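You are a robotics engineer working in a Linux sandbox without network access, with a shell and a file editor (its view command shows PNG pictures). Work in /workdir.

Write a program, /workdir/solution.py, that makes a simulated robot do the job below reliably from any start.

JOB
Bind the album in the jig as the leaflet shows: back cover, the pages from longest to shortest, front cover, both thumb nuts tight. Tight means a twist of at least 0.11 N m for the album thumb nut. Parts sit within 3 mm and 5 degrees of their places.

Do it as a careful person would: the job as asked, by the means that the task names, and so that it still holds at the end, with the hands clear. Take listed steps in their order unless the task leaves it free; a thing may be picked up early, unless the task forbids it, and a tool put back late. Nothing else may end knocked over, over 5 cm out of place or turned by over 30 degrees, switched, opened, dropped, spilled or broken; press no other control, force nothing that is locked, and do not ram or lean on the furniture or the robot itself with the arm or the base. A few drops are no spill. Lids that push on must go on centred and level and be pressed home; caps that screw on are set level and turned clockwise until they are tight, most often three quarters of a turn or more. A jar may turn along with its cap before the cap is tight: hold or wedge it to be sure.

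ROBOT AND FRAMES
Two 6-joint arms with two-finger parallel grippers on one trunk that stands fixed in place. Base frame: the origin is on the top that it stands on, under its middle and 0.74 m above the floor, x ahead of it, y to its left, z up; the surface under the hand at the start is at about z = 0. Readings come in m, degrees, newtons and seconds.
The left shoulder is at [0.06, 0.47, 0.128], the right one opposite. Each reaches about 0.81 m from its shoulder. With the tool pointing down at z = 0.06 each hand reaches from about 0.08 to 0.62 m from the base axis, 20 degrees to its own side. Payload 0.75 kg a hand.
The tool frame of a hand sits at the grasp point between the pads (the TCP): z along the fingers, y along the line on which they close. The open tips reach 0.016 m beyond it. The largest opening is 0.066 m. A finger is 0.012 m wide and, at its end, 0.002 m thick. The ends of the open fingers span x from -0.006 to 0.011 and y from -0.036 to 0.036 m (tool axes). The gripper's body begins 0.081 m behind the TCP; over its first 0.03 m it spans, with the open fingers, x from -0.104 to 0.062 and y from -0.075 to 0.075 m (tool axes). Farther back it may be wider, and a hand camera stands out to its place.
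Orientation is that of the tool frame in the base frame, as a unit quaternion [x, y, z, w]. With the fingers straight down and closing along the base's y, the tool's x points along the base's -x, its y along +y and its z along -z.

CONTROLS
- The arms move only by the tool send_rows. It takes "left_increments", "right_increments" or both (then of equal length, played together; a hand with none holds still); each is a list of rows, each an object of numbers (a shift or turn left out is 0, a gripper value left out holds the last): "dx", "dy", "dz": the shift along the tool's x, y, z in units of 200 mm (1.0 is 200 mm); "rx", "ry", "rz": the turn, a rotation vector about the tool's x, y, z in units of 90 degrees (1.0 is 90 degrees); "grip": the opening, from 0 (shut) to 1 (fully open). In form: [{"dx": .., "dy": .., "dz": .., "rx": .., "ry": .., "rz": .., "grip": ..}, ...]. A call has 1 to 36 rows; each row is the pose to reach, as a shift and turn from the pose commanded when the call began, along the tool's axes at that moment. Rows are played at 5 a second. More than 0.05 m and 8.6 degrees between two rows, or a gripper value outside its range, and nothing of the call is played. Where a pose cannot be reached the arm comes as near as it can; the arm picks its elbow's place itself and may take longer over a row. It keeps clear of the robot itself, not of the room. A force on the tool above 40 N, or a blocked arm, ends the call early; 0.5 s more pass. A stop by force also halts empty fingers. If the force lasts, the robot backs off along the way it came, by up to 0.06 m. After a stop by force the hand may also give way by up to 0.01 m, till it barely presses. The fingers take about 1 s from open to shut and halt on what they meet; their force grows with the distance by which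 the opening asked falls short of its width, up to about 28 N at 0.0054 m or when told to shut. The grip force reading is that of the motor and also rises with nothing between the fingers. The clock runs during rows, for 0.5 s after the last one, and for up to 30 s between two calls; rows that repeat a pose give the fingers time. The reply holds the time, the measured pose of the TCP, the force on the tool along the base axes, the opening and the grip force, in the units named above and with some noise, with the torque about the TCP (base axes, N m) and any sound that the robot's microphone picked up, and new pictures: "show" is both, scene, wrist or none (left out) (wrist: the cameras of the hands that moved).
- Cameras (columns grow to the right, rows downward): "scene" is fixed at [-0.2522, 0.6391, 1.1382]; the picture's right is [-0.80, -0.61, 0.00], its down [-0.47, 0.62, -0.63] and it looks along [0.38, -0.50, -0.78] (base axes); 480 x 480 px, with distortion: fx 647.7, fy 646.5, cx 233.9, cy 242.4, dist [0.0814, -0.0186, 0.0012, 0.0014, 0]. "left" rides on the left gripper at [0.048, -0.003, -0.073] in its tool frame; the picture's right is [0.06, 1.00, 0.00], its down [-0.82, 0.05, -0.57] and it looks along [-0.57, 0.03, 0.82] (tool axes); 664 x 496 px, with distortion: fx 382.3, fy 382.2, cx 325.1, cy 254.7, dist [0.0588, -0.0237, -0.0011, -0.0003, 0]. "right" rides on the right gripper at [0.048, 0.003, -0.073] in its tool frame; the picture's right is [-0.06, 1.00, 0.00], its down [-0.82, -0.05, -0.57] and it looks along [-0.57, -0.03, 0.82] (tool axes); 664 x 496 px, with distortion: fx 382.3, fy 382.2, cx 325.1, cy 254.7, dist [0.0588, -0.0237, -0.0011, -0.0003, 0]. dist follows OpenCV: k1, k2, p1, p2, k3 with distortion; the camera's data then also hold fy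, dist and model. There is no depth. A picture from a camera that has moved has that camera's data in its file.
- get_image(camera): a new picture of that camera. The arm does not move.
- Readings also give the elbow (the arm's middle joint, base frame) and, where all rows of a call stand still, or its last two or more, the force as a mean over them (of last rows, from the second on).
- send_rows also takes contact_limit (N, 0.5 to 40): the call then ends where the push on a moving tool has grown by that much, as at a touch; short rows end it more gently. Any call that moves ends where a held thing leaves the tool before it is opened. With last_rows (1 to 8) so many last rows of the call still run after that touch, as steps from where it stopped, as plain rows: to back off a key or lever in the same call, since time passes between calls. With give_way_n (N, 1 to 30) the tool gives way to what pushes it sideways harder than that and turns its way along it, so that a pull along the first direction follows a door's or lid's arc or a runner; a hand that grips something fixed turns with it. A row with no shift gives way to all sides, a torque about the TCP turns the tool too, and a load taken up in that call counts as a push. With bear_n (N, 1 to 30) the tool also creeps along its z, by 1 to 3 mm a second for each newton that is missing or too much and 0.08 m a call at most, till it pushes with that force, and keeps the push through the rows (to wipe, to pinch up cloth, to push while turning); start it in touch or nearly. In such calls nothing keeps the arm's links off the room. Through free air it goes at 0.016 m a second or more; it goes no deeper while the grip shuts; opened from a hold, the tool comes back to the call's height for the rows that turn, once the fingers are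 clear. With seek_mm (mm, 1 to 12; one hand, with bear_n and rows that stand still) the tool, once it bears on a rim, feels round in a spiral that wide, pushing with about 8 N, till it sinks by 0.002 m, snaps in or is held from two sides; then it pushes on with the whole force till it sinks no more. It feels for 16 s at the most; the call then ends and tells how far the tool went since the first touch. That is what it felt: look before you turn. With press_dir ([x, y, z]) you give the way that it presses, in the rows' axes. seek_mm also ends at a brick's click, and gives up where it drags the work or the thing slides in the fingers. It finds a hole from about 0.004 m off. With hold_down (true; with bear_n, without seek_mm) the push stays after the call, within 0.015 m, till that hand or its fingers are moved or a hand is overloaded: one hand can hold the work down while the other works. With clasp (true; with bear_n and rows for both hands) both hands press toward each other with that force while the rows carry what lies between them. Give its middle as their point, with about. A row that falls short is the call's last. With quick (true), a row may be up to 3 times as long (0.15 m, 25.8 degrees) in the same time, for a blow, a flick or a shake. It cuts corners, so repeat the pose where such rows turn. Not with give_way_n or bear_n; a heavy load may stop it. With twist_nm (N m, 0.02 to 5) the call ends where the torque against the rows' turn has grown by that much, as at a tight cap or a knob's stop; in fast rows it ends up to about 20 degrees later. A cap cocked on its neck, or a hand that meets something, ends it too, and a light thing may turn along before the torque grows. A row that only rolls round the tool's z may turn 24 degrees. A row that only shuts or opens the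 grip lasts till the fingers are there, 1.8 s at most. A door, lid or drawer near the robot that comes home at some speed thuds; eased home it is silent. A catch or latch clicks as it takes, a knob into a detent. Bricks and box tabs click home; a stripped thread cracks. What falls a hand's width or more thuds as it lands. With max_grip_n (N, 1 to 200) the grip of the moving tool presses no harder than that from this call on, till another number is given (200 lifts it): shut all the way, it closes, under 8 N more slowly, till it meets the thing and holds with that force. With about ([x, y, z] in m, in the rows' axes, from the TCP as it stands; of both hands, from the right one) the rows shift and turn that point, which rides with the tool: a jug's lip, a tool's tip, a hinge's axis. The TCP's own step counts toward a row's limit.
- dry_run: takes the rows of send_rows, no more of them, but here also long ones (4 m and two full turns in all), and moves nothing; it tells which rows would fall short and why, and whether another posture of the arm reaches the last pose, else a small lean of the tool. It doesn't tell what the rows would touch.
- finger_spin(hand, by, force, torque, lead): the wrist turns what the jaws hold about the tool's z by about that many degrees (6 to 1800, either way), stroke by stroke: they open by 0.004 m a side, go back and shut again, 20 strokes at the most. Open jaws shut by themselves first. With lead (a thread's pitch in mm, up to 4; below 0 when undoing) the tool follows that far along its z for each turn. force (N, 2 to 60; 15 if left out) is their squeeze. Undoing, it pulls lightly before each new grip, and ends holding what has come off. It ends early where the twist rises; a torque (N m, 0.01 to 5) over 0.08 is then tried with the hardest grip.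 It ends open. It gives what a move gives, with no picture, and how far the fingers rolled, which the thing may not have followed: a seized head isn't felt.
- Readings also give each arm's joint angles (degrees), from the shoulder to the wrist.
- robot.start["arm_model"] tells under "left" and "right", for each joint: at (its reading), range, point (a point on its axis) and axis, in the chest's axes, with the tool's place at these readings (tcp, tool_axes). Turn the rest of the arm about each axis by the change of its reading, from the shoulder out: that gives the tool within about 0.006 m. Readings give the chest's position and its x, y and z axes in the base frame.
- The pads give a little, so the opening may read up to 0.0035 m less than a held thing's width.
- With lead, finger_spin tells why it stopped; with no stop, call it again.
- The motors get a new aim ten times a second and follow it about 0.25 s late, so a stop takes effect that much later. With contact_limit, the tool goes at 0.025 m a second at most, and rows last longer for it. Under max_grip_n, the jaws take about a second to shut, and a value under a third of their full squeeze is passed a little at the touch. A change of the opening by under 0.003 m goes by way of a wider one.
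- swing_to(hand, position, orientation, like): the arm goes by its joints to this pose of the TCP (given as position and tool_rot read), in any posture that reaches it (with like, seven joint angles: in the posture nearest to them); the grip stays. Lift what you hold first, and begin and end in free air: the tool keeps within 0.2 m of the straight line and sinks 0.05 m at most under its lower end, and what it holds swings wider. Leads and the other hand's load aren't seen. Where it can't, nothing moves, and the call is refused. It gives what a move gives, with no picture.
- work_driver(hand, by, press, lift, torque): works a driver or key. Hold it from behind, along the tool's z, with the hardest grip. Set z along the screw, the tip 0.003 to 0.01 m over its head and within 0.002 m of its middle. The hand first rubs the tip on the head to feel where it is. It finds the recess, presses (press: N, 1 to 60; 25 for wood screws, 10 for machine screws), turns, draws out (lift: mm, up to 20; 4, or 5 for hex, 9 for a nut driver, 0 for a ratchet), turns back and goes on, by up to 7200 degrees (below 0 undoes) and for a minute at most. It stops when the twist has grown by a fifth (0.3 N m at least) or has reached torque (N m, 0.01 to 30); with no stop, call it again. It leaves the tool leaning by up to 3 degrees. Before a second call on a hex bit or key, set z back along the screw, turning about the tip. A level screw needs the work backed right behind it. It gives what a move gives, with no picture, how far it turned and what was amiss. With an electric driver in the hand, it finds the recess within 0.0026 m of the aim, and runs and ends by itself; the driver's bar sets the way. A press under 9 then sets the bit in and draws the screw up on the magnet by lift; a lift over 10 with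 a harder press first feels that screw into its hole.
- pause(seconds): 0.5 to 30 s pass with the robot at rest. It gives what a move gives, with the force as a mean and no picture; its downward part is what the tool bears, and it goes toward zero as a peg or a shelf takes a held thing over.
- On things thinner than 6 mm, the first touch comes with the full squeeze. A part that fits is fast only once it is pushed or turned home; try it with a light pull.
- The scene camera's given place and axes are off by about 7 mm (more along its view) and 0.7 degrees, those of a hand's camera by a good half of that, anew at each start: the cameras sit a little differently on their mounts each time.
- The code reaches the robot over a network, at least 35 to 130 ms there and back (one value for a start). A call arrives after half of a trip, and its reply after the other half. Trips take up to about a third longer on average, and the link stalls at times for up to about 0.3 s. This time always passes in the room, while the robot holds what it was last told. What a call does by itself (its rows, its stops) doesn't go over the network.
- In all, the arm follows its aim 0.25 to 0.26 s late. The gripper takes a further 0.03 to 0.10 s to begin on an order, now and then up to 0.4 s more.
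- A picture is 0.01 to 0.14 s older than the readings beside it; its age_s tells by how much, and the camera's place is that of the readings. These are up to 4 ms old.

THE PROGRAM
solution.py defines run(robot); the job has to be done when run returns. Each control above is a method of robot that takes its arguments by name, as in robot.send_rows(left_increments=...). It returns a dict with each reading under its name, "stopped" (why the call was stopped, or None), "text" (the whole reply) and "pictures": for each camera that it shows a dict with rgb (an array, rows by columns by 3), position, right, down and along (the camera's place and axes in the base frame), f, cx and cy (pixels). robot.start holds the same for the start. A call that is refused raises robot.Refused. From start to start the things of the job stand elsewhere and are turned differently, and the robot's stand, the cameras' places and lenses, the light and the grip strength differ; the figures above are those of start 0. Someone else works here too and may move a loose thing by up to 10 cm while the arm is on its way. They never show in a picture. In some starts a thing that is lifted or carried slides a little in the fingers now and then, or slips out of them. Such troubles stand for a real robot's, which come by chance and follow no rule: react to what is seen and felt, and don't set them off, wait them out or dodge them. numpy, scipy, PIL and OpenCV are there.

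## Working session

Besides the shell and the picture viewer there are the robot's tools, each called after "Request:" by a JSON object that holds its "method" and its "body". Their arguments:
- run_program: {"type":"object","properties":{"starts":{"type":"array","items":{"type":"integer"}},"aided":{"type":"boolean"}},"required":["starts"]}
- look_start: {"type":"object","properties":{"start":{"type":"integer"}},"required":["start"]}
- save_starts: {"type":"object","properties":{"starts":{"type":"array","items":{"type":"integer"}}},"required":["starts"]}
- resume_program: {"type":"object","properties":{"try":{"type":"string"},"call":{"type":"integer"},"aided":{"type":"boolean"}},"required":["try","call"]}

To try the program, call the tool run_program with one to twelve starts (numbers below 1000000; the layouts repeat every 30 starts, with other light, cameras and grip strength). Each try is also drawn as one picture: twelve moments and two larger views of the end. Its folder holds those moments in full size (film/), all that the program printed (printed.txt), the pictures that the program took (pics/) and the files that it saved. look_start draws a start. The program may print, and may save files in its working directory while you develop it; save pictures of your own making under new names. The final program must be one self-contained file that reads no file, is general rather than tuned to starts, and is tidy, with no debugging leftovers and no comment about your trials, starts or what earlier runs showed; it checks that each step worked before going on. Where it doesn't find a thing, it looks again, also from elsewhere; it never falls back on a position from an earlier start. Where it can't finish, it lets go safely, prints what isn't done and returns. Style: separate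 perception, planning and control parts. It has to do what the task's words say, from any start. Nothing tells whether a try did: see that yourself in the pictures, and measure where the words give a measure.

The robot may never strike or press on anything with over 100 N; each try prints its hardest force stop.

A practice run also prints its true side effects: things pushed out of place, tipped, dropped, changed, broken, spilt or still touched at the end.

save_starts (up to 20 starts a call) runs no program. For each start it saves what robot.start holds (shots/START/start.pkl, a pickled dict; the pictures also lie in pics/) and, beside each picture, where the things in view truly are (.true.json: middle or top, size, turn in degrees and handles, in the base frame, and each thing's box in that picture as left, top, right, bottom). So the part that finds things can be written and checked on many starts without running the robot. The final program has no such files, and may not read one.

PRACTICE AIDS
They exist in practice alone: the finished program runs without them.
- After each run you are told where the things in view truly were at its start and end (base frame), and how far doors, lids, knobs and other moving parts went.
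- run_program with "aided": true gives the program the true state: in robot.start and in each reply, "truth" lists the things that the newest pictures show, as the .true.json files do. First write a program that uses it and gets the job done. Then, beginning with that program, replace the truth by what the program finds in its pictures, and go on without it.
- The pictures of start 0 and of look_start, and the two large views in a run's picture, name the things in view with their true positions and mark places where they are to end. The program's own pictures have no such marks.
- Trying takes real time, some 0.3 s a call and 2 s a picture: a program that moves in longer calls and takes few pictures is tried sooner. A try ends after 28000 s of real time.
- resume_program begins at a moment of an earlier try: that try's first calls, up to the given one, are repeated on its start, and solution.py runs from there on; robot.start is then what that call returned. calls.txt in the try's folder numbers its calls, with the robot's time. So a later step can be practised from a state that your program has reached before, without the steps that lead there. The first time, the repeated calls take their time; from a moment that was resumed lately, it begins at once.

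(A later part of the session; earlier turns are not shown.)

```bash
cd /workdir && wc -l src/*.py && cat build.sh && cat dev/nut_test4.py && cat dev/debug.py && grep -n "thumb nut" runs/022_start19/log.txt | head -40; ls runs/022_start19 | head -50
```

```text
  130 src/10_geometry.py
  112 src/20_things.py
  328 src/30_perception.py
   93 src/40_calibration.py
  200 src/45_scene.py
  169 src/50_planning.py
  155 src/60_control.py
  323 src/70_job.py
 1510 total
#!/bin/bash
# build.sh [final] | [resume RUN CALL] [extra files]
cd /workdir
if [ "$1" = final ]; then cat src/*.py > solution.py
elif [ "$1" = resume ]; then
  python3 -c "import base64,zlib;print('\n_CALL=$3\n_STATE=%r'%base64.b64encode(zlib.compress(open('runs/$2/state_%04d.pkl'%$3,'rb').read())))" > view/state.py
  shift 3; cat src/*.py view/state.py "$@" dev/debug.py > solution.py
else cat src/*.py "$@" dev/debug.py > solution.py; fi
python3 -m py_compile solution.py && wc -l solution.py


def _patch(b):
    s = b.scene; s.on_post = {}
    old = s.held; s.things = [t for t in s.things if not t.is_round]; s.nuts = [make_nut("first thumb nut"), make_nut("second thumb nut")]; s.things += s.nuts
    s.held = s.nuts[0]; b.to_do = list(s.nuts)
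    arm, nut = b.release()
    s.check_at(arm.look(), nut, nut.last_pose)
_mt = Arm.mean_twist
def _mean(s, n):
    v = _mt(s, n); _D["hi"] = _D.get("hi", 0) or v > 0.15
    t = (s.robot.get_image(camera=s.side).get("truth") or []) if _D["hi"] else []
    _say("   twist %.3f" % v, [(x["name"][-5:], x["yaw"], x["centre"], x["tilt"]) for x in t if "nut" in x["name"] and x["centre"][2] > 0.04 or "jig" in x["name"] or "back" in x["name"]])
    return v
Arm.mean_twist = _mean


# ---- development logger (not part of the final program) ----
import pickle as _pk, time as _time, traceback as _tb
np.set_printoptions(linewidth=200, suppress=True, precision=2)
_log = open("log.txt", "w", buffering=1); _D = {"pics": 0, "t": 0, "calls": 0, "moves": [], "shots": []}
_U = spread(1, 1, 1, 1)
def _say(*a): print("[%5.1f c%d p%d]" % (_D["t"], _D["calls"], _D["pics"]), *a, file=_log)
def _p(t): return np.r_[t[:3, 3] / MM, heading_of(t) / DEG, lean_of(t) / DEG]
_print = print
def print(*a, **k):
    if "file" not in k: _say("PRINT", *a)
    _print(*a, **k)
def _wrap(cls, name, after=None, before=None):
    if not hasattr(cls, name): return
    old = getattr(cls, name)
    def new(self, *a, **k):
        b = before(self, *a, **k) if before else None
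        r = old(self, *a, **k)
        if after: after(self, r, b, *a, **k)
        return r
    setattr(cls, name, new)
class _Robot:
    def __init__(s, r): s._r = r; s.start = r.start; s.Refused = r.Refused
    def __getattr__(s, n):
        f = getattr(s._r, n)
        def g(**k):
            r = f(**k); _D["calls"] += 1; _D["t"] = r.get("t", _D["t"]); _D["last"] = r if "left_position" in r else _D["last"]
            if r["pictures"]: _D["pics"] += 1
            if r["stopped"] or n not in ("send_rows", "get_image", "pause"): _say(n, {a: b for a, b in k.items() if "incr" not in a}, "STOPPED" if r["stopped"] else "", r["stopped"])
            ex = [l for l in r["text"].split("\n") if not l.startswith(("t:", "left_", "right_", "chest", "truth")) and "joints allow" not in l and l.strip()]
            if ex and n != "get_image": _say("   TEXT", ex)
            if r.get("truth"): _D["truth"] = r["truth"]
            return r
        return g
def _mv(s, r, b, tool, *a, **k):
    goal = s.model.readings_for(tool); _D["moves"].append((s.side, _D["t"], b[0], b[1], goal, s.aim.copy(), s.q.copy()))
    e = s.tool() ; _say("  move", s.side[0], "to", _p(tool), "err", np.r_[(e - tool)[:3, 3] / MM, unstep(inv(tool) @ e)[3:] / DEG], "F", _D["last"][s.side + "_ft_force"])
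_wrap(Arm, "move", _mv, lambda s, *a, **k: (s.aim.copy(), s.q.copy()))
_wrap(Arm, "set_opening", lambda s, r, b, g: _say("  opening", s.side[0], round(g / MM), "->", s.gap, _D["last"][s.side + "_grip_force"]))
_wrap(Arm, "lower", lambda s, r, b, *a, **k: _say("  lowered, left", round(r / MM, 1)))
_wrap(Arm, "roll", lambda s, r, b, a: _say("  roll %.0f q6 %.1f twist %.3f" % (a / DEG, s.q[5] / DEG, r), _p(s.tool()), "F", _D["last"][s.side + "_ft_force"], "gap", s.gap))
_wrap(Arm, "settle", lambda s, r, b, tool: _say("  settle", (s.tool() - tool)[:3, 3] / MM, "F", _D["last"][s.side + "_ft_force"]))
_wrap(Binder, "see_on_post", lambda s, r, b, arm, nut: _say("  on post", _p(nut.pose), "to go %.0f" % (r / DEG), "in hand", (inv(arm.tool()) @ nut.pose)[:3, 3] / MM, "off post", (nut.pose[:3, 3] - s.scene.post_tips()[s.scene.on_post[nut]]) / MM))
_fits = []
_wrap(Fit, "__init__", lambda s, r, b, view, thing, expected, doubt, others=(), *a, **k: _fits.append((s, view, thing, list(others), expected)))
_PAL = np.array([(110,110,110),(255,240,200),(110,60,30),(220,170,100),(140,50,180),(40,80,220),(30,160,60),(255,220,0),(255,120,0),(220,20,20),(0,0,0)], np.uint8)
def _draw(view):
    im = np.ascontiguousarray(view.rgb.astype(np.uint8))
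    last = {}
    for e in _fits:
        if e[1] is view and (e[2].name not in last or e[0].count >= last[e[2].name][0].count): last[e[2].name] = e
    for f, v, th, oth, _ in last.values():
        P, px, n, m, sl = outline(v, th, f.at, oth)
        if not len(P): continue
        o, ok = find_edges(v, px, n, m, 3)
        for a, k, e in zip(px, ok, o / sl): cv2.circle(im, tuple((a * 16).round().astype(int)), 20, (0, 255, 255) if k and abs(e) < 1.5 else (255, 0, 255), -1, cv2.LINE_AA, 4)
    cv2.imwrite("fit_%03d.jpg" % view.number, im[..., ::-1])
_wrap(Arm, "picture", lambda s, r, b: setattr(r, "number", _D["pics"]))
_wrap(Arm, "shot", lambda s, r, b, view, q, gap: _D["shots"].append((view.number, s.side, q, gap, s.white, s.model.mount)))
def _fl(n):
    for f, v, th, oth, ex in _fits[n:]:
        if f.in_view >= 12: _say("    fit", th.name, "%.2f %d/%d" % (f.share, f.count, f.in_view), "d", unstep(inv(ex) @ f.at) / _U, "sd", getattr(f, "doubt", _U * 0) / _U)
def _not(s, r, b, shot, *a):
    _fl(b[0]); _draw(shot.view); _say("  noticed", [(t.name, _p(t.pose)) for t in r if t is s.album or t.landmark not in b[2]], "misfits", np.array([x.misfit for x in s.sightings[b[1]:]])); del _fits[:-12]
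_wrap(Scene, "notice", _not, lambda s, shot, *a: (len(_fits), len(s.sightings), [t.landmark for t in s.things]))
_wrap(Scene, "check_held", lambda s, r, b, shot: (_fl(b), _draw(shot.view), _say("  held", r, unstep(inv(hand_pose(0, 0, 0, 0)) @ inv(s.held_at)) / _U)), lambda s, shot: len(_fits))
_wrap(Scene, "check_at", lambda s, r, b, shot, *a: (_fl(b), _draw(shot.view), _say("  check_at", r)), lambda s, *a: len(_fits))
_wrap(Scene, "measure_posts", lambda s, r, b, shot: _say("  posts", (s.album.posts - binding_points(s.album)).ravel() / MM))
_wrap(Scene, "find", lambda s, r, b, shot, th: _say("  find", th.name, "pic", shot.view.number, r and _p(th.pose)))
def _fs(s, r, b, shots):
    for sh in shots: _draw(sh.view)
    _say("first sight", len(s.sightings), np.array([x.misfit for x in s.sightings]))
    for t in s.things: _say("   ", t.name, t.landmark and (_p(t.pose), sum(x.landmark is t.landmark for x in s.sightings)))
    _fits.clear()
_wrap(Scene, "first_sight", _fs)
def _cal(s):
    for h, m in s.models.items(): _say("cal", h, m.errors[:8] / DEG, m.errors[8:14] / MM, m.errors[14:] / DEG, "mount", m.mount[:3, 3] / MM, "white", s.arms[h].white)
_wrap(Binder, "survey", lambda s, r, b: _cal(s))
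_wrap(Binder, "pick", None, lambda s, arm, th, grip, *a, **k: _say("PICK", th.name, arm.side, _p(th.pose), "grip", unstep(inv(hand_pose(0, 0, 0, 0)) @ grip.tool) / _U, "cost %.1f lean %.0f" % (grip.cost, grip.lean / DEG)))
_wrap(Binder, "__init__", lambda s, *a: _D.__setitem__("binder", s))
import sys as _sys, types as _types
_m = _sys.modules["sol"] = _types.ModuleType("sol")
for _k, _v in list(globals().items()):
    if isinstance(_v, type) and _v.__module__ == Binder.__module__ and _v is not Binder: setattr(_m, _k, _v); _v.__module__ = "sol"
_m.Binder = Binder; Binder.__module__ = "sol"
def _dump(s):
    r = s.arms["left"].robot
    for a in s.arms.values(): a.robot = None
    _pk.dump(s, open("state_%04d.pkl" % _D["calls"], "wb"))
    for a in s.arms.values(): a.robot = r
for _n in ("stack", "set_on", "tighten"): _wrap(Binder, _n, None, lambda s, part: (_dump(s), _say("STEP", part.name)))
_run = run
if "_STATE" in globals():
    def _run(robot):
        import base64, zlib
        b = _D["binder"] = _pk.loads(zlib.decompress(base64.b64decode(_STATE))); _D["calls"] = _CALL; _D["last"] = robot.start
        for a in b.arms.values(): a.robot = robot
        if "_patch" in globals(): _patch(b)
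        b.bind()
def run(robot):
    t0 = _time.process_time()
    try: _run(_Robot(robot))
    except BaseException:
        _say(_tb.format_exc()); _print(_tb.format_exc()[-600:])
    b = _D.pop("binder"); _cal(b); _say("cpu", _time.process_time() - t0); _D.pop("last", None)
    _pk.dump(_D, open("dbg.pkl", "wb"))
4:[679.2 c483 p1]     fit first thumb nut 1.00 84/39 d [-0.97 -0.01  0.82 -0.45  1.34 -0.15] sd [0.26 0.19 0.35 0.79 0.74 1.99]
6:[679.2 c483 p1] STEP first thumb nut
10:[686.8 c486 p2]     fit first thumb nut 0.80 43/41 d [ 0.28 -0.48  0.79  0.51 -0.12 -0.19] sd [0.23 0.27 0.61 0.73 0.75 2.95]
14:[690.1 c489 p3]     fit first thumb nut 0.80 43/46 d [-0.03 -0.07  0.04  1.51  0.95 -0.01] sd [0.3  0.19 0.62 1.17 0.86 2.  ]
21:[690.1 c489 p3] PRINT the first thumb nut is not seen on its post
23:[697.3 c492 p4]   find first thumb nut pic 4 [308.1  -74.48  52.95   4.22   0.  ]
24:[697.3 c492 p4] STEP first thumb nut
28:[704.5 c495 p5]     fit first thumb nut 0.88 46/46 d [-0.17 -0.84  1.64  0.26  0.75  0.  ] sd [0.34 0.14 0.68 0.67 0.85 3.  ]
32:[706.9 c498 p6]     fit first thumb nut 0.89 51/46 d [ 0.44 -0.1   1.73 -0.54  3.03 -0.03] sd [0.3  0.17 0.58 0.84 1.14 1.99]
39:[706.9 c498 p6] PRINT the first thumb nut is not seen on its post
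41:[714.0 c501 p7]   find first thumb nut pic 7 [308.44 -74.44  52.48   3.48   0.  ]
42:[714.0 c501 p7] STEP first thumb nut
46:[721.1 c504 p8]     fit first thumb nut 0.87 45/41 d [-0.9  -0.81  1.27 -0.17  0.18 -0.1 ] sd [0.29 0.14 0.57 0.68 0.88 2.99]
50:[723.6 c507 p9]     fit first thumb nut 0.84 51/41 d [-0.23  0.02  0.74  0.45  2.36 -0.2 ] sd [0.3  0.18 0.65 0.85 1.3  1.99]
57:[723.6 c507 p9] PRINT the first thumb nut is not seen on its post
59:[730.8 c510 p10]   find first thumb nut pic 10 [308.11 -74.94  52.54   3.36   0.  ]
60:[730.8 c510 p10] STEP first thumb nut
64:[737.8 c513 p11]     fit first thumb nut 0.88 45/41 d [-0.64 -0.14  1.09  0.31  0.91 -0.03] sd [0.3  0.15 0.64 0.74 0.72 2.99]
68:[740.2 c516 p12]     fit first thumb nut 0.82 49/46 d [ 0.14  0.07  1.53 -0.11  1.26  0.02] sd [0.34 0.18 0.68 0.95 1.13 1.99]
75:[740.2 c516 p12] PRINT the first thumb nut is not seen on its post
77:[747.4 c519 p13]   find first thumb nut pic 13 [308.11 -74.85  52.63   3.3    0.  ]
78:[747.4 c519 p13] STEP first thumb nut
82:[754.4 c522 p14]     fit first thumb nut 0.83 43/41 d [-0.56 -0.24  0.97  0.4   0.77 -0.14] sd [0.31 0.15 0.65 0.71 0.76 3.  ]
86:[756.7 c525 p15]     fit first thumb nut 0.84 48/46 d [ 0.12 -0.03  2.68 -0.96  4.07 -0.2 ] sd [0.3  0.17 0.68 0.88 1.24 1.99]
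93:[756.7 c525 p15] PRINT the first thumb nut is not seen on its post
95:[763.8 c528 p16]   find first thumb nut pic 16 [308.12 -74.81  52.88   2.79   0.  ]
96:[763.8 c528 p16] STEP first thumb nut
100:[770.8 c531 p17]     fit first thumb nut 0.72 44/46 d [-0.02 -0.63  1.83  0.59  0.5   0.26] sd [0.32 0.14 0.63 0.77 0.87 2.97]
104:[773.2 c534 p18]     fit first thumb nut 0.76 45/46 d [-0.33 -0.18  1.38 -0.04  0.8   0.24] sd [0.34 0.19 0.67 0.92 0.86 1.99]
111:[773.2 c534 p18] PRINT the first thumb nut is not seen on its post
113:[780.3 c537 p19]   find first thumb nut pic 19 [308.2  -74.52  52.97   4.88   0.  ]
114:[780.3 c537 p19] STEP first thumb nut
118:[787.4 c540 p20]     fit first thumb nut 0.83 45/41 d [-0.23 -0.88  1.64  1.    0.64 -0.32] sd [0.32 0.14 0.64 0.74 0.91 2.91]
122:[789.7 c543 p21]     fit first thumb nut 0.84 38/46 d [-0.84 -0.14 -0.64  1.91  3.45  0.06] sd [0.25 0.2  0.64 1.11 1.21 1.98]
129:[789.7 c543 p21] PRINT the first thumb nut is not seen on its post
131:[797.8 c544 p21] PRINT not done: first thumb nut, second thumb nut
calls.txt
dbg.pkl
film
film.png
fit_001.jpg
fit_002.jpg
fit_003.jpg
fit_005.jpg
fit_006.jpg
fit_008.jpg
fit_009.jpg
fit_011.jpg
fit_012.jpg
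fit_014.jpg
fit_015.jpg
fit_017.jpg
fit_018.jpg
fit_020.jpg
fit_021.jpg
log.txt
pics
printed.txt
solution.py
state_0483.pkl
state_0492.pkl
state_0501.pkl
state_0510.pkl
state_0519.pkl
state_0528.pkl
state_0537.pkl
```

```bash
cd /workdir && cat src/70_job.py
```

```text
# ======================================================================================
# The job
# ======================================================================================

ATTEMPTS = 7
TIGHT = 0.11                # N m
STROKE = 270 * DEG


class Binder:
    def __init__(self, robot):
        self.arms = {side: Arm(robot, side) for side in ("left", "right")}
        self.models = {side: arm.model for side, arm in self.arms.items()}
        self.scene = Scene()
        self.heading = None         # of the album
        self.holder, self.taken_from = None, None
        self.to_do = self.scene.sheets + self.scene.nuts

    def use(self, side):
        """The arm of this side, with the other one out of its way."""
        self.arms["right" if side == "left" else "left"].park()
        return self.arms[side]

    # ---- looking ----

    def survey(self):
        shots = []
        for side in ("right", "left"):
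            arm, taken = self.use(side), []
            for tool in survey_poses(side):
                arm.travel(tool)
                taken.append((arm.picture(), arm.q, arm.gap))
            arm.white = np.median([view.white() for view, _, _ in taken], 0)
            arm.model.mount = fit_fingers([(view, gap) for view, _, gap in taken], arm.model.mount)
            shots += [arm.shot(*entry) for entry in taken]
        self.scene.first_sight(shots)
        for thing in self.scene.things:
            any(thing.landmark or self.scene.find(shot, thing) for shot in shots)

    def locate(self, thing):
        """Looks for a thing from one place after another, unless it is known where it is."""
        if thing.landmark:
            return
        near = np.array([0.25, 0, 0]) if thing.last_pose is None else thing.last_pose[:3, 3]
        for side, tool in search_poses(self.models, near):
            arm = self.use(side)
            arm.travel(tool)
            shot = arm.look()
            if self.scene.find(shot, thing):
                return
        raise Trouble(f"the {thing.name} is not found")

    def see(self, shot, thing, afresh=False):
        """Makes sure that the picture shows a thing about where it was."""
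        before = thing.pose
        if before is None or thing not in self.scene.notice(shot, thing if afresh else None):
            thing.lose()
            raise Trouble(f"the {thing.name} is not seen where it was")
        if distance(before, thing.pose) > 10 * MM:
            raise Trouble(f"the {thing.name} has moved")

    def see_album(self, arm, tool):
        """Measures the album with the empty hand, held as it will be for the next part."""
        scene = self.scene
        middle = scene.post_tips().mean(0) if len(scene.album.posts) else scene.album.pose[:3, 3]
        arm.travel(view_from(arm.model, raised(tool, VIEW_HEIGHT - tool[2, 3]), [middle], [(0.42, 0)]))
        self.see(arm.look(), scene.album, afresh=True)

    def see_held(self):
        shot = self.holder.look()
        if not self.scene.check_held(shot):
            raise Trouble(f"the {self.scene.held.name} is not seen in the fingers")
        return shot

    # ---- handling ----

    def pick(self, arm, thing, grip):
        def tool():
            wanted = resting(thing, arm.model) @ grip.tool
            return raised(wanted, max(0, FINGERTIP - 1 * MM - wanted[2, 3]))

        width = 2 * NUT_RADIUS if thing.is_round else SHEET_WIDTH
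        arm.travel(raised(tool(), max(70 * MM, CARRY_HEIGHT + FINGERTIP - tool()[2, 3])))
        self.see(arm.look(), thing)
        arm.move(raised(tool(), 28 * MM), 20 * MM)
        self.see(arm.look(), thing)
        arm.line_up(raised(tool(), (14 if thing.is_round else 8) * MM), 1.5 * MM)
        if arm.lower(tool()) > 7 * MM:
            raise Trouble(f"the fingers did not get down to the {thing.name}")
        held_at = inv(arm.tool()) @ resting(thing, arm.model)
        held_at[1, 3] = 0
        thing.lose()
        self.holder, self.taken_from = arm, arm.tool()
        self.scene.held, self.scene.held_at = thing, held_at
        arm.set_opening(0)
        if not width - 6 * MM < arm.gap < width + 3 * MM:
            raise Trouble(f"the fingers did not close on the {thing.name}")
        arm.rise(arm.tool()[2, 3] + 20 * MM)
        self.see_held()

    def carry(self, tool):
        """Travels with the held part, keeping its lowest corner above everything."""
        load = apply(self.holder.tool() @ self.scene.held_at, self.scene.held.corners())
        self.holder.travel(tool, max(FINGERTIP, self.holder.tool()[2, 3] - load[:, 2].min()))

    def release(self):
        """Lets go, draws the hand up and looks where the part has come to lie."""
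        arm, thing = self.holder, self.scene.held
        thing.last_pose = arm.tool() @ self.scene.held_at
        self.holder, self.scene.held = None, None
        arm.set_opening(2 * NUT_RADIUS + 12 * MM if thing.is_round else arm.FULL_OPENING)
        arm.rise(VIEW_HEIGHT)
        if thing.is_round:
            arm.set_opening(arm.FULL_OPENING)
        return arm, thing

    def recover(self):
        """Brings both hands back to open and empty; a part that is still held goes back where it was taken."""
        arm = self.holder
        if arm and arm.gap > 10 * MM:
            self.carry(raised(self.taken_from, max(70 * MM, CARRY_HEIGHT + FINGERTIP - self.taken_from[2, 3])))
            arm.move(raised(self.taken_from, 20 * MM), 20 * MM)
            arm.lower(raised(self.taken_from, 1 * MM))
        if arm:
            self.release()

    # ---- the steps ----

    def stack(self, sheet):
        scene = self.scene
        self.locate(sheet)
        self.locate(scene.album)
        if self.heading is None:
            self.heading = plan_album(self.models, scene)
        if not self.is_seated(sheet):
            place = sheet_place(scene, sheet, self.heading)
            grip = plan_sheet(self.models, sheet, place)
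            if not np.isfinite(grip.cost):
                raise Trouble(f"no arm reaches both the {sheet.name} and the jig")
            arm = self.use(grip.side)
            self.see_album(arm, place @ grip.tool)
            self.pick(arm, sheet, grip)
            self.lay_in(arm, sheet, grip.lean)
            self.release()
            scene.check_at(arm.look(), sheet, sheet_place(scene, sheet, self.heading))
            if not self.is_seated(sheet):
                raise Trouble(f"the {sheet.name} is not seated")
        scene.put_on_top(sheet, sheet_place(scene, sheet, self.heading))

    def is_seated(self, sheet):
        if not sheet.landmark:
            return False
        off = unstep(inv(sheet_place(self.scene, sheet, self.heading)) @ sheet.pose)
        return (abs(off) < spread(3.5, 1.8, 2.5, 3.5)).all()

    def lay_in(self, arm, sheet, lean):
        """Lowers the held sheet into the jig or over the posts, to where it can be let go."""
        scene = self.scene

        def wanted(height):
            return raised(tipped(sheet_place(scene, sheet, self.heading), lean), height - sheet.seat)

        def tool(height):
            return wanted(height) @ inv(scene.held_at)

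        def follows(height):
            self.see_held()
            off = unstep(inv(wanted(height)) @ arm.tool() @ scene.held_at)
            return off[2] < 2.5 * MM and np.linalg.norm(off[3:5]) < 4 * DEG

        entry = BED_TOP + (POST_TOP if sheet.holes else 5 * MM)
        for _ in range(3):
            marks = scene.post_tips() if sheet.holes else apply(scene.album.pose, box((-0.085, 0.085), [0], [entry]))
            above = tool(CARRY_HEIGHT + 5 * MM)
            self.carry(view_from(arm.model, above, marks, [(0.24, -0.55), (0.24, 0.55)]))
            self.see(self.see_held(), scene.album)
            if not np.isfinite(strain(arm.model, tool(entry), tool(entry + 25 * MM))):
                raise Trouble(f"the {sheet.name} lies badly in the fingers")
            arm.move(tool(entry + 27 * MM))
            arm.lower(tool(entry + 13 * MM))
            self.see_held()
            arm.line_up(tool(entry + 3 * MM), 1.0 * MM)
            tips_below = FINGERTIP - scene.held_at[2, 3] + 1.5 * MM
            end = sheet.seat + (max(tips_below, 0) + 60 * MM * max(0, np.sin(lean)) if sheet.holes else 0)
            midway = max(entry - 6.5 * MM, end)
            arm.lower(tool(midway), 5 * MM)
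            if follows(midway) and (midway - end < 2 * MM or arm.lower(tool(end), 9 * MM) < 3 * MM):
                return
            print(f"the {sheet.name} is caught; lifting it again")
            arm.rise(CARRY_HEIGHT + FINGERTIP)
            self.see_held()
        raise Trouble(f"the {sheet.name} does not go down")

    def fasten(self, nut):
        scene = self.scene
        self.locate(scene.album)
        if nut not in scene.on_post:
            self.locate(nut)
            if scene.post_under(nut) is None:
                self.set_on(nut)
            if scene.post_under(nut) is None:
                raise Trouble(f"the {nut.name} does not sit on a post")
            scene.on_post[nut] = scene.post_under(nut)
        self.tighten(nut)

    def set_on(self, nut):
        """Takes a nut and sets it on the tip of a post."""
        scene = self.scene
        post = plan_post(self.models, scene, nut)
        grip = plan_nut(self.models, nut, scene.post_tips()[post])
        if not np.isfinite(grip.cost):
            raise Trouble(f"no arm reaches both the {nut.name} and its post")
        arm = self.use(grip.side)

        def place(height):
            """The nut's pose with its underside this high above the tip."""
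            return raised(facing_out(arm.model, scene.post_tips()[post]), height)

        def tool(height):
            return place(height) @ pose(grip.tool[:3, :3]) @ shift(*-scene.held_at[:3, 3])

        self.see_album(arm, place(0) @ grip.tool)
        self.pick(arm, nut, grip)
        for _ in range(3):
            self.carry(view_from(arm.model, tool(28 * MM), [scene.post_tips()[post]], [(0.2, 0)]))
            self.see(self.see_held(), scene.album)
            arm.move(tool(27 * MM))
            arm.lower(tool(13 * MM))
            self.see_held()
            arm.line_up(tool(2 * MM), 0.8 * MM)
            arm.lower(tool(-5.5 * MM), 3 * MM)
            self.see_held()
            if (arm.tool() @ scene.held_at - place(0))[2, 3] < -2.5 * MM:
                self.release()
                scene.check_at(arm.look(), nut, place(-4 * MM))
                return
            print(f"the {nut.name} has missed its post; lifting it again")
            arm.rise(CARRY_HEIGHT + NUT_DEPTH)
            self.see_held()
        raise Trouble(f"the {nut.name} does not go on its post")

    def see_on_post(self, arm, nut):
        """Measures a nut on its post; returns how far it has still to turn."""
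        scene = self.scene
        shot = arm.look()
        height = nut.pose[2, 3] if nut.landmark else nut.seat + 3 * MM
        nut.lose()
        if not scene.check_at(shot, nut, level(*scene.post_tips()[scene.on_post[nut]][:2], height, 0)):
            self.see(shot, scene.album)
            del scene.on_post[nut]
            raise Trouble(f"the {nut.name} is not seen on its post")
        return (nut.pose[2, 3] - nut.seat) / THREAD_PITCH * 2 * np.pi

    def tighten(self, nut):
        scene = self.scene
        tip = scene.post_tips()[scene.on_post[nut]]
        side, cost = screwing_side(self.models, nut, tip)
        if not np.isfinite(cost):
            raise Trouble(f"no arm reaches down to the {nut.name}")
        arm = self.use(side)

        def tool():
            return screwing_pose(arm.model, nut, nut.pose[:3, 3]) @ turn("z", -STROKE / 2)

        arm.travel(raised(screwing_pose(arm.model, nut, tip) @ turn("z", -STROKE / 2), 30 * MM))
        self.see(arm.look(), scene.album)
        arm.set_opening(2 * NUT_RADIUS + 16 * MM)
        self.see_on_post(arm, nut)
        friction = []
        for _ in range(12):
            if arm.miss(tool())[0] > 3 * MM or abs(arm.miss(tool())[1]) > 2.5 * MM:
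                if arm.miss(tool())[1] < 15 * MM:
                    arm.move(raised(tool(), 22 * MM))
                arm.line_up(raised(tool(), 2 * MM), 1.5 * MM)
            arm.settle(tool())
            to_go = self.see_on_post(arm, nut)
            arm.set_opening(0)
            if to_go > STROKE + 120 * DEG:
                friction.append(arm.roll(STROKE))
            elif self.wind_up(arm, np.median(friction)):
                arm.set_opening(2 * NUT_RADIUS + 16 * MM)
                self.see_on_post(arm, nut)
                arm.rise(VIEW_HEIGHT)
                return
            arm.set_opening(2 * NUT_RADIUS + 16 * MM)
            friction.append(arm.roll(-STROKE))
        raise Trouble(f"the {nut.name} does not get tight")

    def wind_up(self, arm, friction):
        high = 0
        for _ in range(27):
            arm.roll(10 * DEG)
            high += arm.mean_twist(3) - friction > 0.08
            if high > 9 or arm.gap < 19 * MM:
                return True
        return False

    def bind(self):
        if not self.scene.sightings:
            self.survey()
        while self.to_do:
            part = self.to_do[0]
            for _ in range(ATTEMPTS):
                try:
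                    self.recover()
                    self.fasten(part) if part.is_round else self.stack(part)
                    break
                except Trouble as trouble:
                    print(trouble)
            else:
                break
            self.to_do = self.to_do[1:]
        self.recover()
        for arm in self.arms.values():
            arm.park()
        if self.to_do:
            print("not done:", ", ".join(part.name for part in self.to_do))


def run(robot):
    Binder(robot).bind()
```

```bash
cd /workdir && cat src/10_geometry.py src/20_things.py
```

```text
import numpy as np
import cv2
from scipy.optimize import least_squares
from scipy.spatial import ConvexHull
from scipy.spatial.transform import Rotation

MM = 0.001
DEG = np.pi / 180


# ======================================================================================
# Geometry: poses are 4 x 4 matrices (or stacks of them), in metres and radians
# ======================================================================================

inv = np.linalg.inv


def pose(rot=np.eye(3), pos=(0, 0, 0)):
    t = np.zeros(np.broadcast_shapes(np.shape(rot)[:-2], np.shape(pos)[:-1]) + (4, 4))
    t[..., :3, :3], t[..., :3, 3], t[..., 3, 3] = rot, pos, 1
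    return t


def shift(x=0.0, y=0.0, z=0.0):
    return pose(pos=(x, y, z))


def turn(axis, angle):
    i, j = {"x": (1, 2), "y": (2, 0), "z": (0, 1)}[axis]
    t = np.zeros(np.shape(angle) + (4, 4)) + np.eye(4)
    t[..., i, i] = t[..., j, j] = np.cos(angle)
    t[..., j, i], t[..., i, j] = np.sin(angle), -np.sin(angle)
    return t


def level(x, y, z, heading):
    return shift(x, y, z) @ turn("z", heading)


def step(v):
    """The pose that is shifted by v[:3] and turned by the rotation vector v[3:]."""
    v = np.array(v, float)
    return pose(Rotation.from_rotvec(v[..., 3:]).as_matrix(), v[..., :3])


def unstep(t):
    return np.concatenate([t[..., :3, 3], Rotation.from_matrix(t[..., :3, :3].copy()).as_rotvec()], -1)


def apply(t, points):
    return np.asarray(points, float) @ t[:3, :3].T + t[:3, 3]


def unit(v):
    return v / (np.linalg.norm(v, axis=-1, keepdims=True) + 1e-12)


def heading_of(t):
    return np.arctan2(t[1, 0], t[0, 0])


def flat(t, z=0.0):
    """The level pose at this height, right under or over a pose."""
    return level(*t[:2, 3], z, heading_of(t))


def raised(t, height):
    return shift(z=height) @ t


def lean_of(t):
    return np.arccos(np.clip(abs(t[2, 2]), 0, 1))


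def wrap(angle):
    return (angle + np.pi) % (2 * np.pi) - np.pi


def distance(a, b):
    return np.linalg.norm(a[:3, 3] - b[:3, 3])


def spread(xy, z, tilt, yaw):
    """Standard deviations of a pose, given in millimetres and degrees."""
    return np.array([xy * MM, xy * MM, z * MM, tilt * DEG, tilt * DEG, yaw * DEG])


def hand_pose(x, y, z, heading, pitch=0.0):
    """Fingers down, the camera facing along the heading; a pitch swings the fingers that way."""
    return level(x, y, z, heading) @ turn("y", np.pi - pitch)


class Kinematics:
    """Closed-form model of one arm, with the link lengths and joint senses of its arm_model."""

    JOINTS = [0, 1, 3, 4, 5, 6]

    def __init__(self, model, chest):
        at = np.array(model["at"])[self.JOINTS] * DEG
        points = np.array(model["point"])[self.JOINTS] + chest
        axes = np.array(model["axis"])[self.JOINTS]
        tcp = np.array(model["tcp"]) + chest
        for k in range(6):
            back = shift(*points[k]) @ step(np.r_[0, 0, 0, -at[k] * unit(axes[k])]) @ shift(*-points[k])
            points[k + 1:], tcp = apply(back, points[k + 1:]), apply(back, tcp)
            axes[k + 1:] = axes[k + 1:] @ back[:3, :3].T
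        self.sense = np.sign(axes[range(6), [2, 1, 1, 2, 1, 2]])
        self.limits = np.array(model["range"])[self.JOINTS].T * DEG
        self.shoulder = points[1]
        self.upper = np.hypot(*(points[2] - points[1])[[0, 2]])
        self.crook = np.arctan2(*(points[2] - points[1])[[0, 2]])
        self.fore = np.linalg.norm(points[4] - points[2])
        self.hand = np.linalg.norm(tcp - points[4])

    def forward(self, q):
        a = (q * self.sense).T
        return (shift(*self.shoulder) @ turn("z", a[0]) @ turn("y", a[1] + self.crook) @ shift(z=self.upper)
                @ turn("y", a[2] - self.crook) @ shift(z=self.fore)
                @ turn("z", a[3]) @ turn("y", a[4]) @ turn("z", a[5]) @ shift(z=self.hand))

    def inverse(self, t):
        """The elbow-up joint angles of a pose; beyond the arm's length, those of the stretched arm."""
        w = t[:3, 3] - self.hand * t[:3, 2] - self.shoulder
        bend = np.arccos(np.clip((w @ w - self.upper ** 2 - self.fore ** 2) / (2 * self.upper * self.fore), -1, 1))
        swing = np.arctan2(w[1], w[0])
        lift = (np.arctan2(np.hypot(w[0], w[1]), w[2]) - self.crook
                - np.arctan2(self.fore * np.sin(bend), self.upper + self.fore * np.cos(bend)))
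        r = (turn("z", swing) @ turn("y", lift + bend + self.crook)).T @ t
        wrist = [np.arctan2(r[1, 2], r[0, 2]), np.arccos(np.clip(r[2, 2], -1, 1)), np.arctan2(r[2, 1], -r[2, 0])]
        return np.r_[swing, lift, bend + self.crook, wrist] * self.sense


# ======================================================================================
# The things of the job. Each has its origin in the middle of its underside.
# ======================================================================================

SHEETS = [("back cover", "brown", 176 * MM), ("purple page", "purple", 168 * MM), ("blue page", "blue", 158 * MM),
          ("green page", "green", 148 * MM), ("yellow page", "gold", 138 * MM), ("orange page", "orange", 128 * MM),
          ("red page", "red", 118 * MM), ("front cover", "cream", 108 * MM)]
SHEET_WIDTH, PAGE_THICKNESS, BACK_THICKNESS = 56 * MM, 3 * MM, 4.5 * MM
HOLES_FROM_END, HOLES_FROM_MIDDLE, HOLE_RADIUS = (24 * MM, 84 * MM), 19 * MM, 3.85 * MM
POST_RADIUS, THREAD_START, POST_TOP, THREAD_PITCH = 3 * MM, 23 * MM, 35 * MM, 1 * MM
NUT_RADIUS, NUT_HEIGHT, NUT_FACE, NUT_BORE = 10.6 * MM, 14 * MM, 10 * MM, 3.26 * MM
BED_TOP, RAIL_TOP, BOARD_TOP = 22.2 * MM, 16 * MM, 6 * MM


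class Solid:
    """A convex body of one material, or of None where it mirrors what is around it."""

    def __init__(self, material, points):
        self.material, self.points = material, np.array(points, float)
        self.planes = np.unique(ConvexHull(self.points).equations.round(9), axis=0)

    def moved(self, t):
        return Solid(self.material, apply(t, self.points))

    def hit(self, origins, directions):
        """How far along each ray the body begins; infinite where the ray misses it."""
        slope = directions @ self.planes[:, :3].T
        height = origins @ self.planes[:, :3].T + self.planes[:, 3]
        along = -height / np.where(slope == 0, 1e-12, slope)
        enter = np.where(slope < 0, along, -np.inf).max(-1)
        leave = np.where(slope >= 0, along, np.inf).min(-1)
        return np.where((enter < leave) & (enter > 0), enter, np.inf)


def box(xs, ys, zs):
    return [(x, y, z) for x in xs for y in ys for z in zs]


def circle(x, y, z, radius, count=32):
    angles = np.arange(count) * 2 * np.pi / count
    return np.c_[x + radius * np.cos(angles), y + radius * np.sin(angles), np.full(count, z)]


class Thing:
    """Some solids, whose pose is None while they are not found.

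    Holes are (x, y, z, radius) in the top face; a negative radius stands for the outer rim of a round face.
    The seat is the height at which it lies in the finished album. Once it is the album's top, it
    carries the rest of the album under it, and the posts (x, y) are where they come through it."""

    def __init__(self, name, solids, holes=(), seat=0.0, is_round=False):
        self.name, self.solids, self.holes = name, list(solids), list(holes)
        self.seat, self.is_round = seat, is_round
        self.under, self.posts = [], np.zeros((0, 2))
        self.landmark, self.last_pose = None, None

    @property
    def pose(self):
        return self.landmark.pose if self.landmark else None

    def lose(self):
        if self.landmark:
            self.landmark, self.last_pose = None, self.pose

    def corners(self):
        return np.vstack([solid.points for solid in self.solids + self.under])


def binding_points(sheet):
    """The middles (x, y) of a sheet's two holes or posts, the one near its flush end first."""
    return np.array([(sheet.solids[0].points[:, 0].min() + x, HOLES_FROM_MIDDLE) for x in HOLES_FROM_END])


def make_post():
    foot, thread, neck = (circle(0, 0, z, POST_RADIUS, 16) for z in (BACK_THICKNESS, THREAD_START, POST_TOP - 3 * MM))
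    tip = circle(0, 0, POST_TOP, POST_RADIUS / 2, 16)
    return Thing("post", [Solid(None, np.vstack([foot, thread])), Solid("gold", np.vstack([thread, neck, tip]))])


def make_sheet(number, name, material, length):
    thickness = PAGE_THICKNESS if number else BACK_THICKNESS
    plate = box((-length / 2, length / 2), (-SHEET_WIDTH / 2, SHEET_WIDTH / 2), (0, thickness))
    sheet = Thing(name, [Solid(material, plate)], seat=BED_TOP + BACK_THICKNESS + number * PAGE_THICKNESS - thickness)
    if number:
        sheet.holes = [(x, y, thickness, HOLE_RADIUS) for x, y in binding_points(sheet)]
    else:
        sheet.posts = binding_points(sheet)
        sheet.solids += [solid.moved(shift(x, y)) for x, y in sheet.posts for solid in make_post().solids]
    return sheet


def make_nut(name):
    rings = ((0, NUT_FACE - 0.5 * MM), (2 * MM, NUT_RADIUS), (NUT_HEIGHT - 1 * MM, NUT_RADIUS), (NUT_HEIGHT, NUT_FACE))
    body = Solid("gold", np.vstack([circle(0, 0, z, radius) for z, radius in rings]))
    seat = BED_TOP + BACK_THICKNESS + (len(SHEETS) - 1) * PAGE_THICKNESS
    return Thing(name, [body], [(0, 0, NUT_HEIGHT, NUT_BORE), (0, 0, NUT_HEIGHT, -NUT_FACE)], seat, is_round=True)


def make_jig():
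    def wood(*boxes):
        return Solid("wood", np.vstack([box(*spans) for spans in boxes]) * MM)

    solids = [wood([(-88, 88), (-19, 19), (10.2, BED_TOP / MM)])]
    for e in (-1, 1):
        solids.append(wood([(89.1 * e, 97.2 * e), (-36.1, 36.1), (10.2, 25.9)],
                           [(90.2 * e, 97.2 * e), (-36.1, 36.1), [27]]))
        for s in (-1, 1):
            solids.append(wood([(76.4 * e, 89.1 * e), (28.9 * s, 36.1 * s), (10.2, 25.9)],
                               [(76.4 * e, 89.1 * e), (30 * s, 36.1 * s), [27]]))
    return Thing("jig", solids)
```

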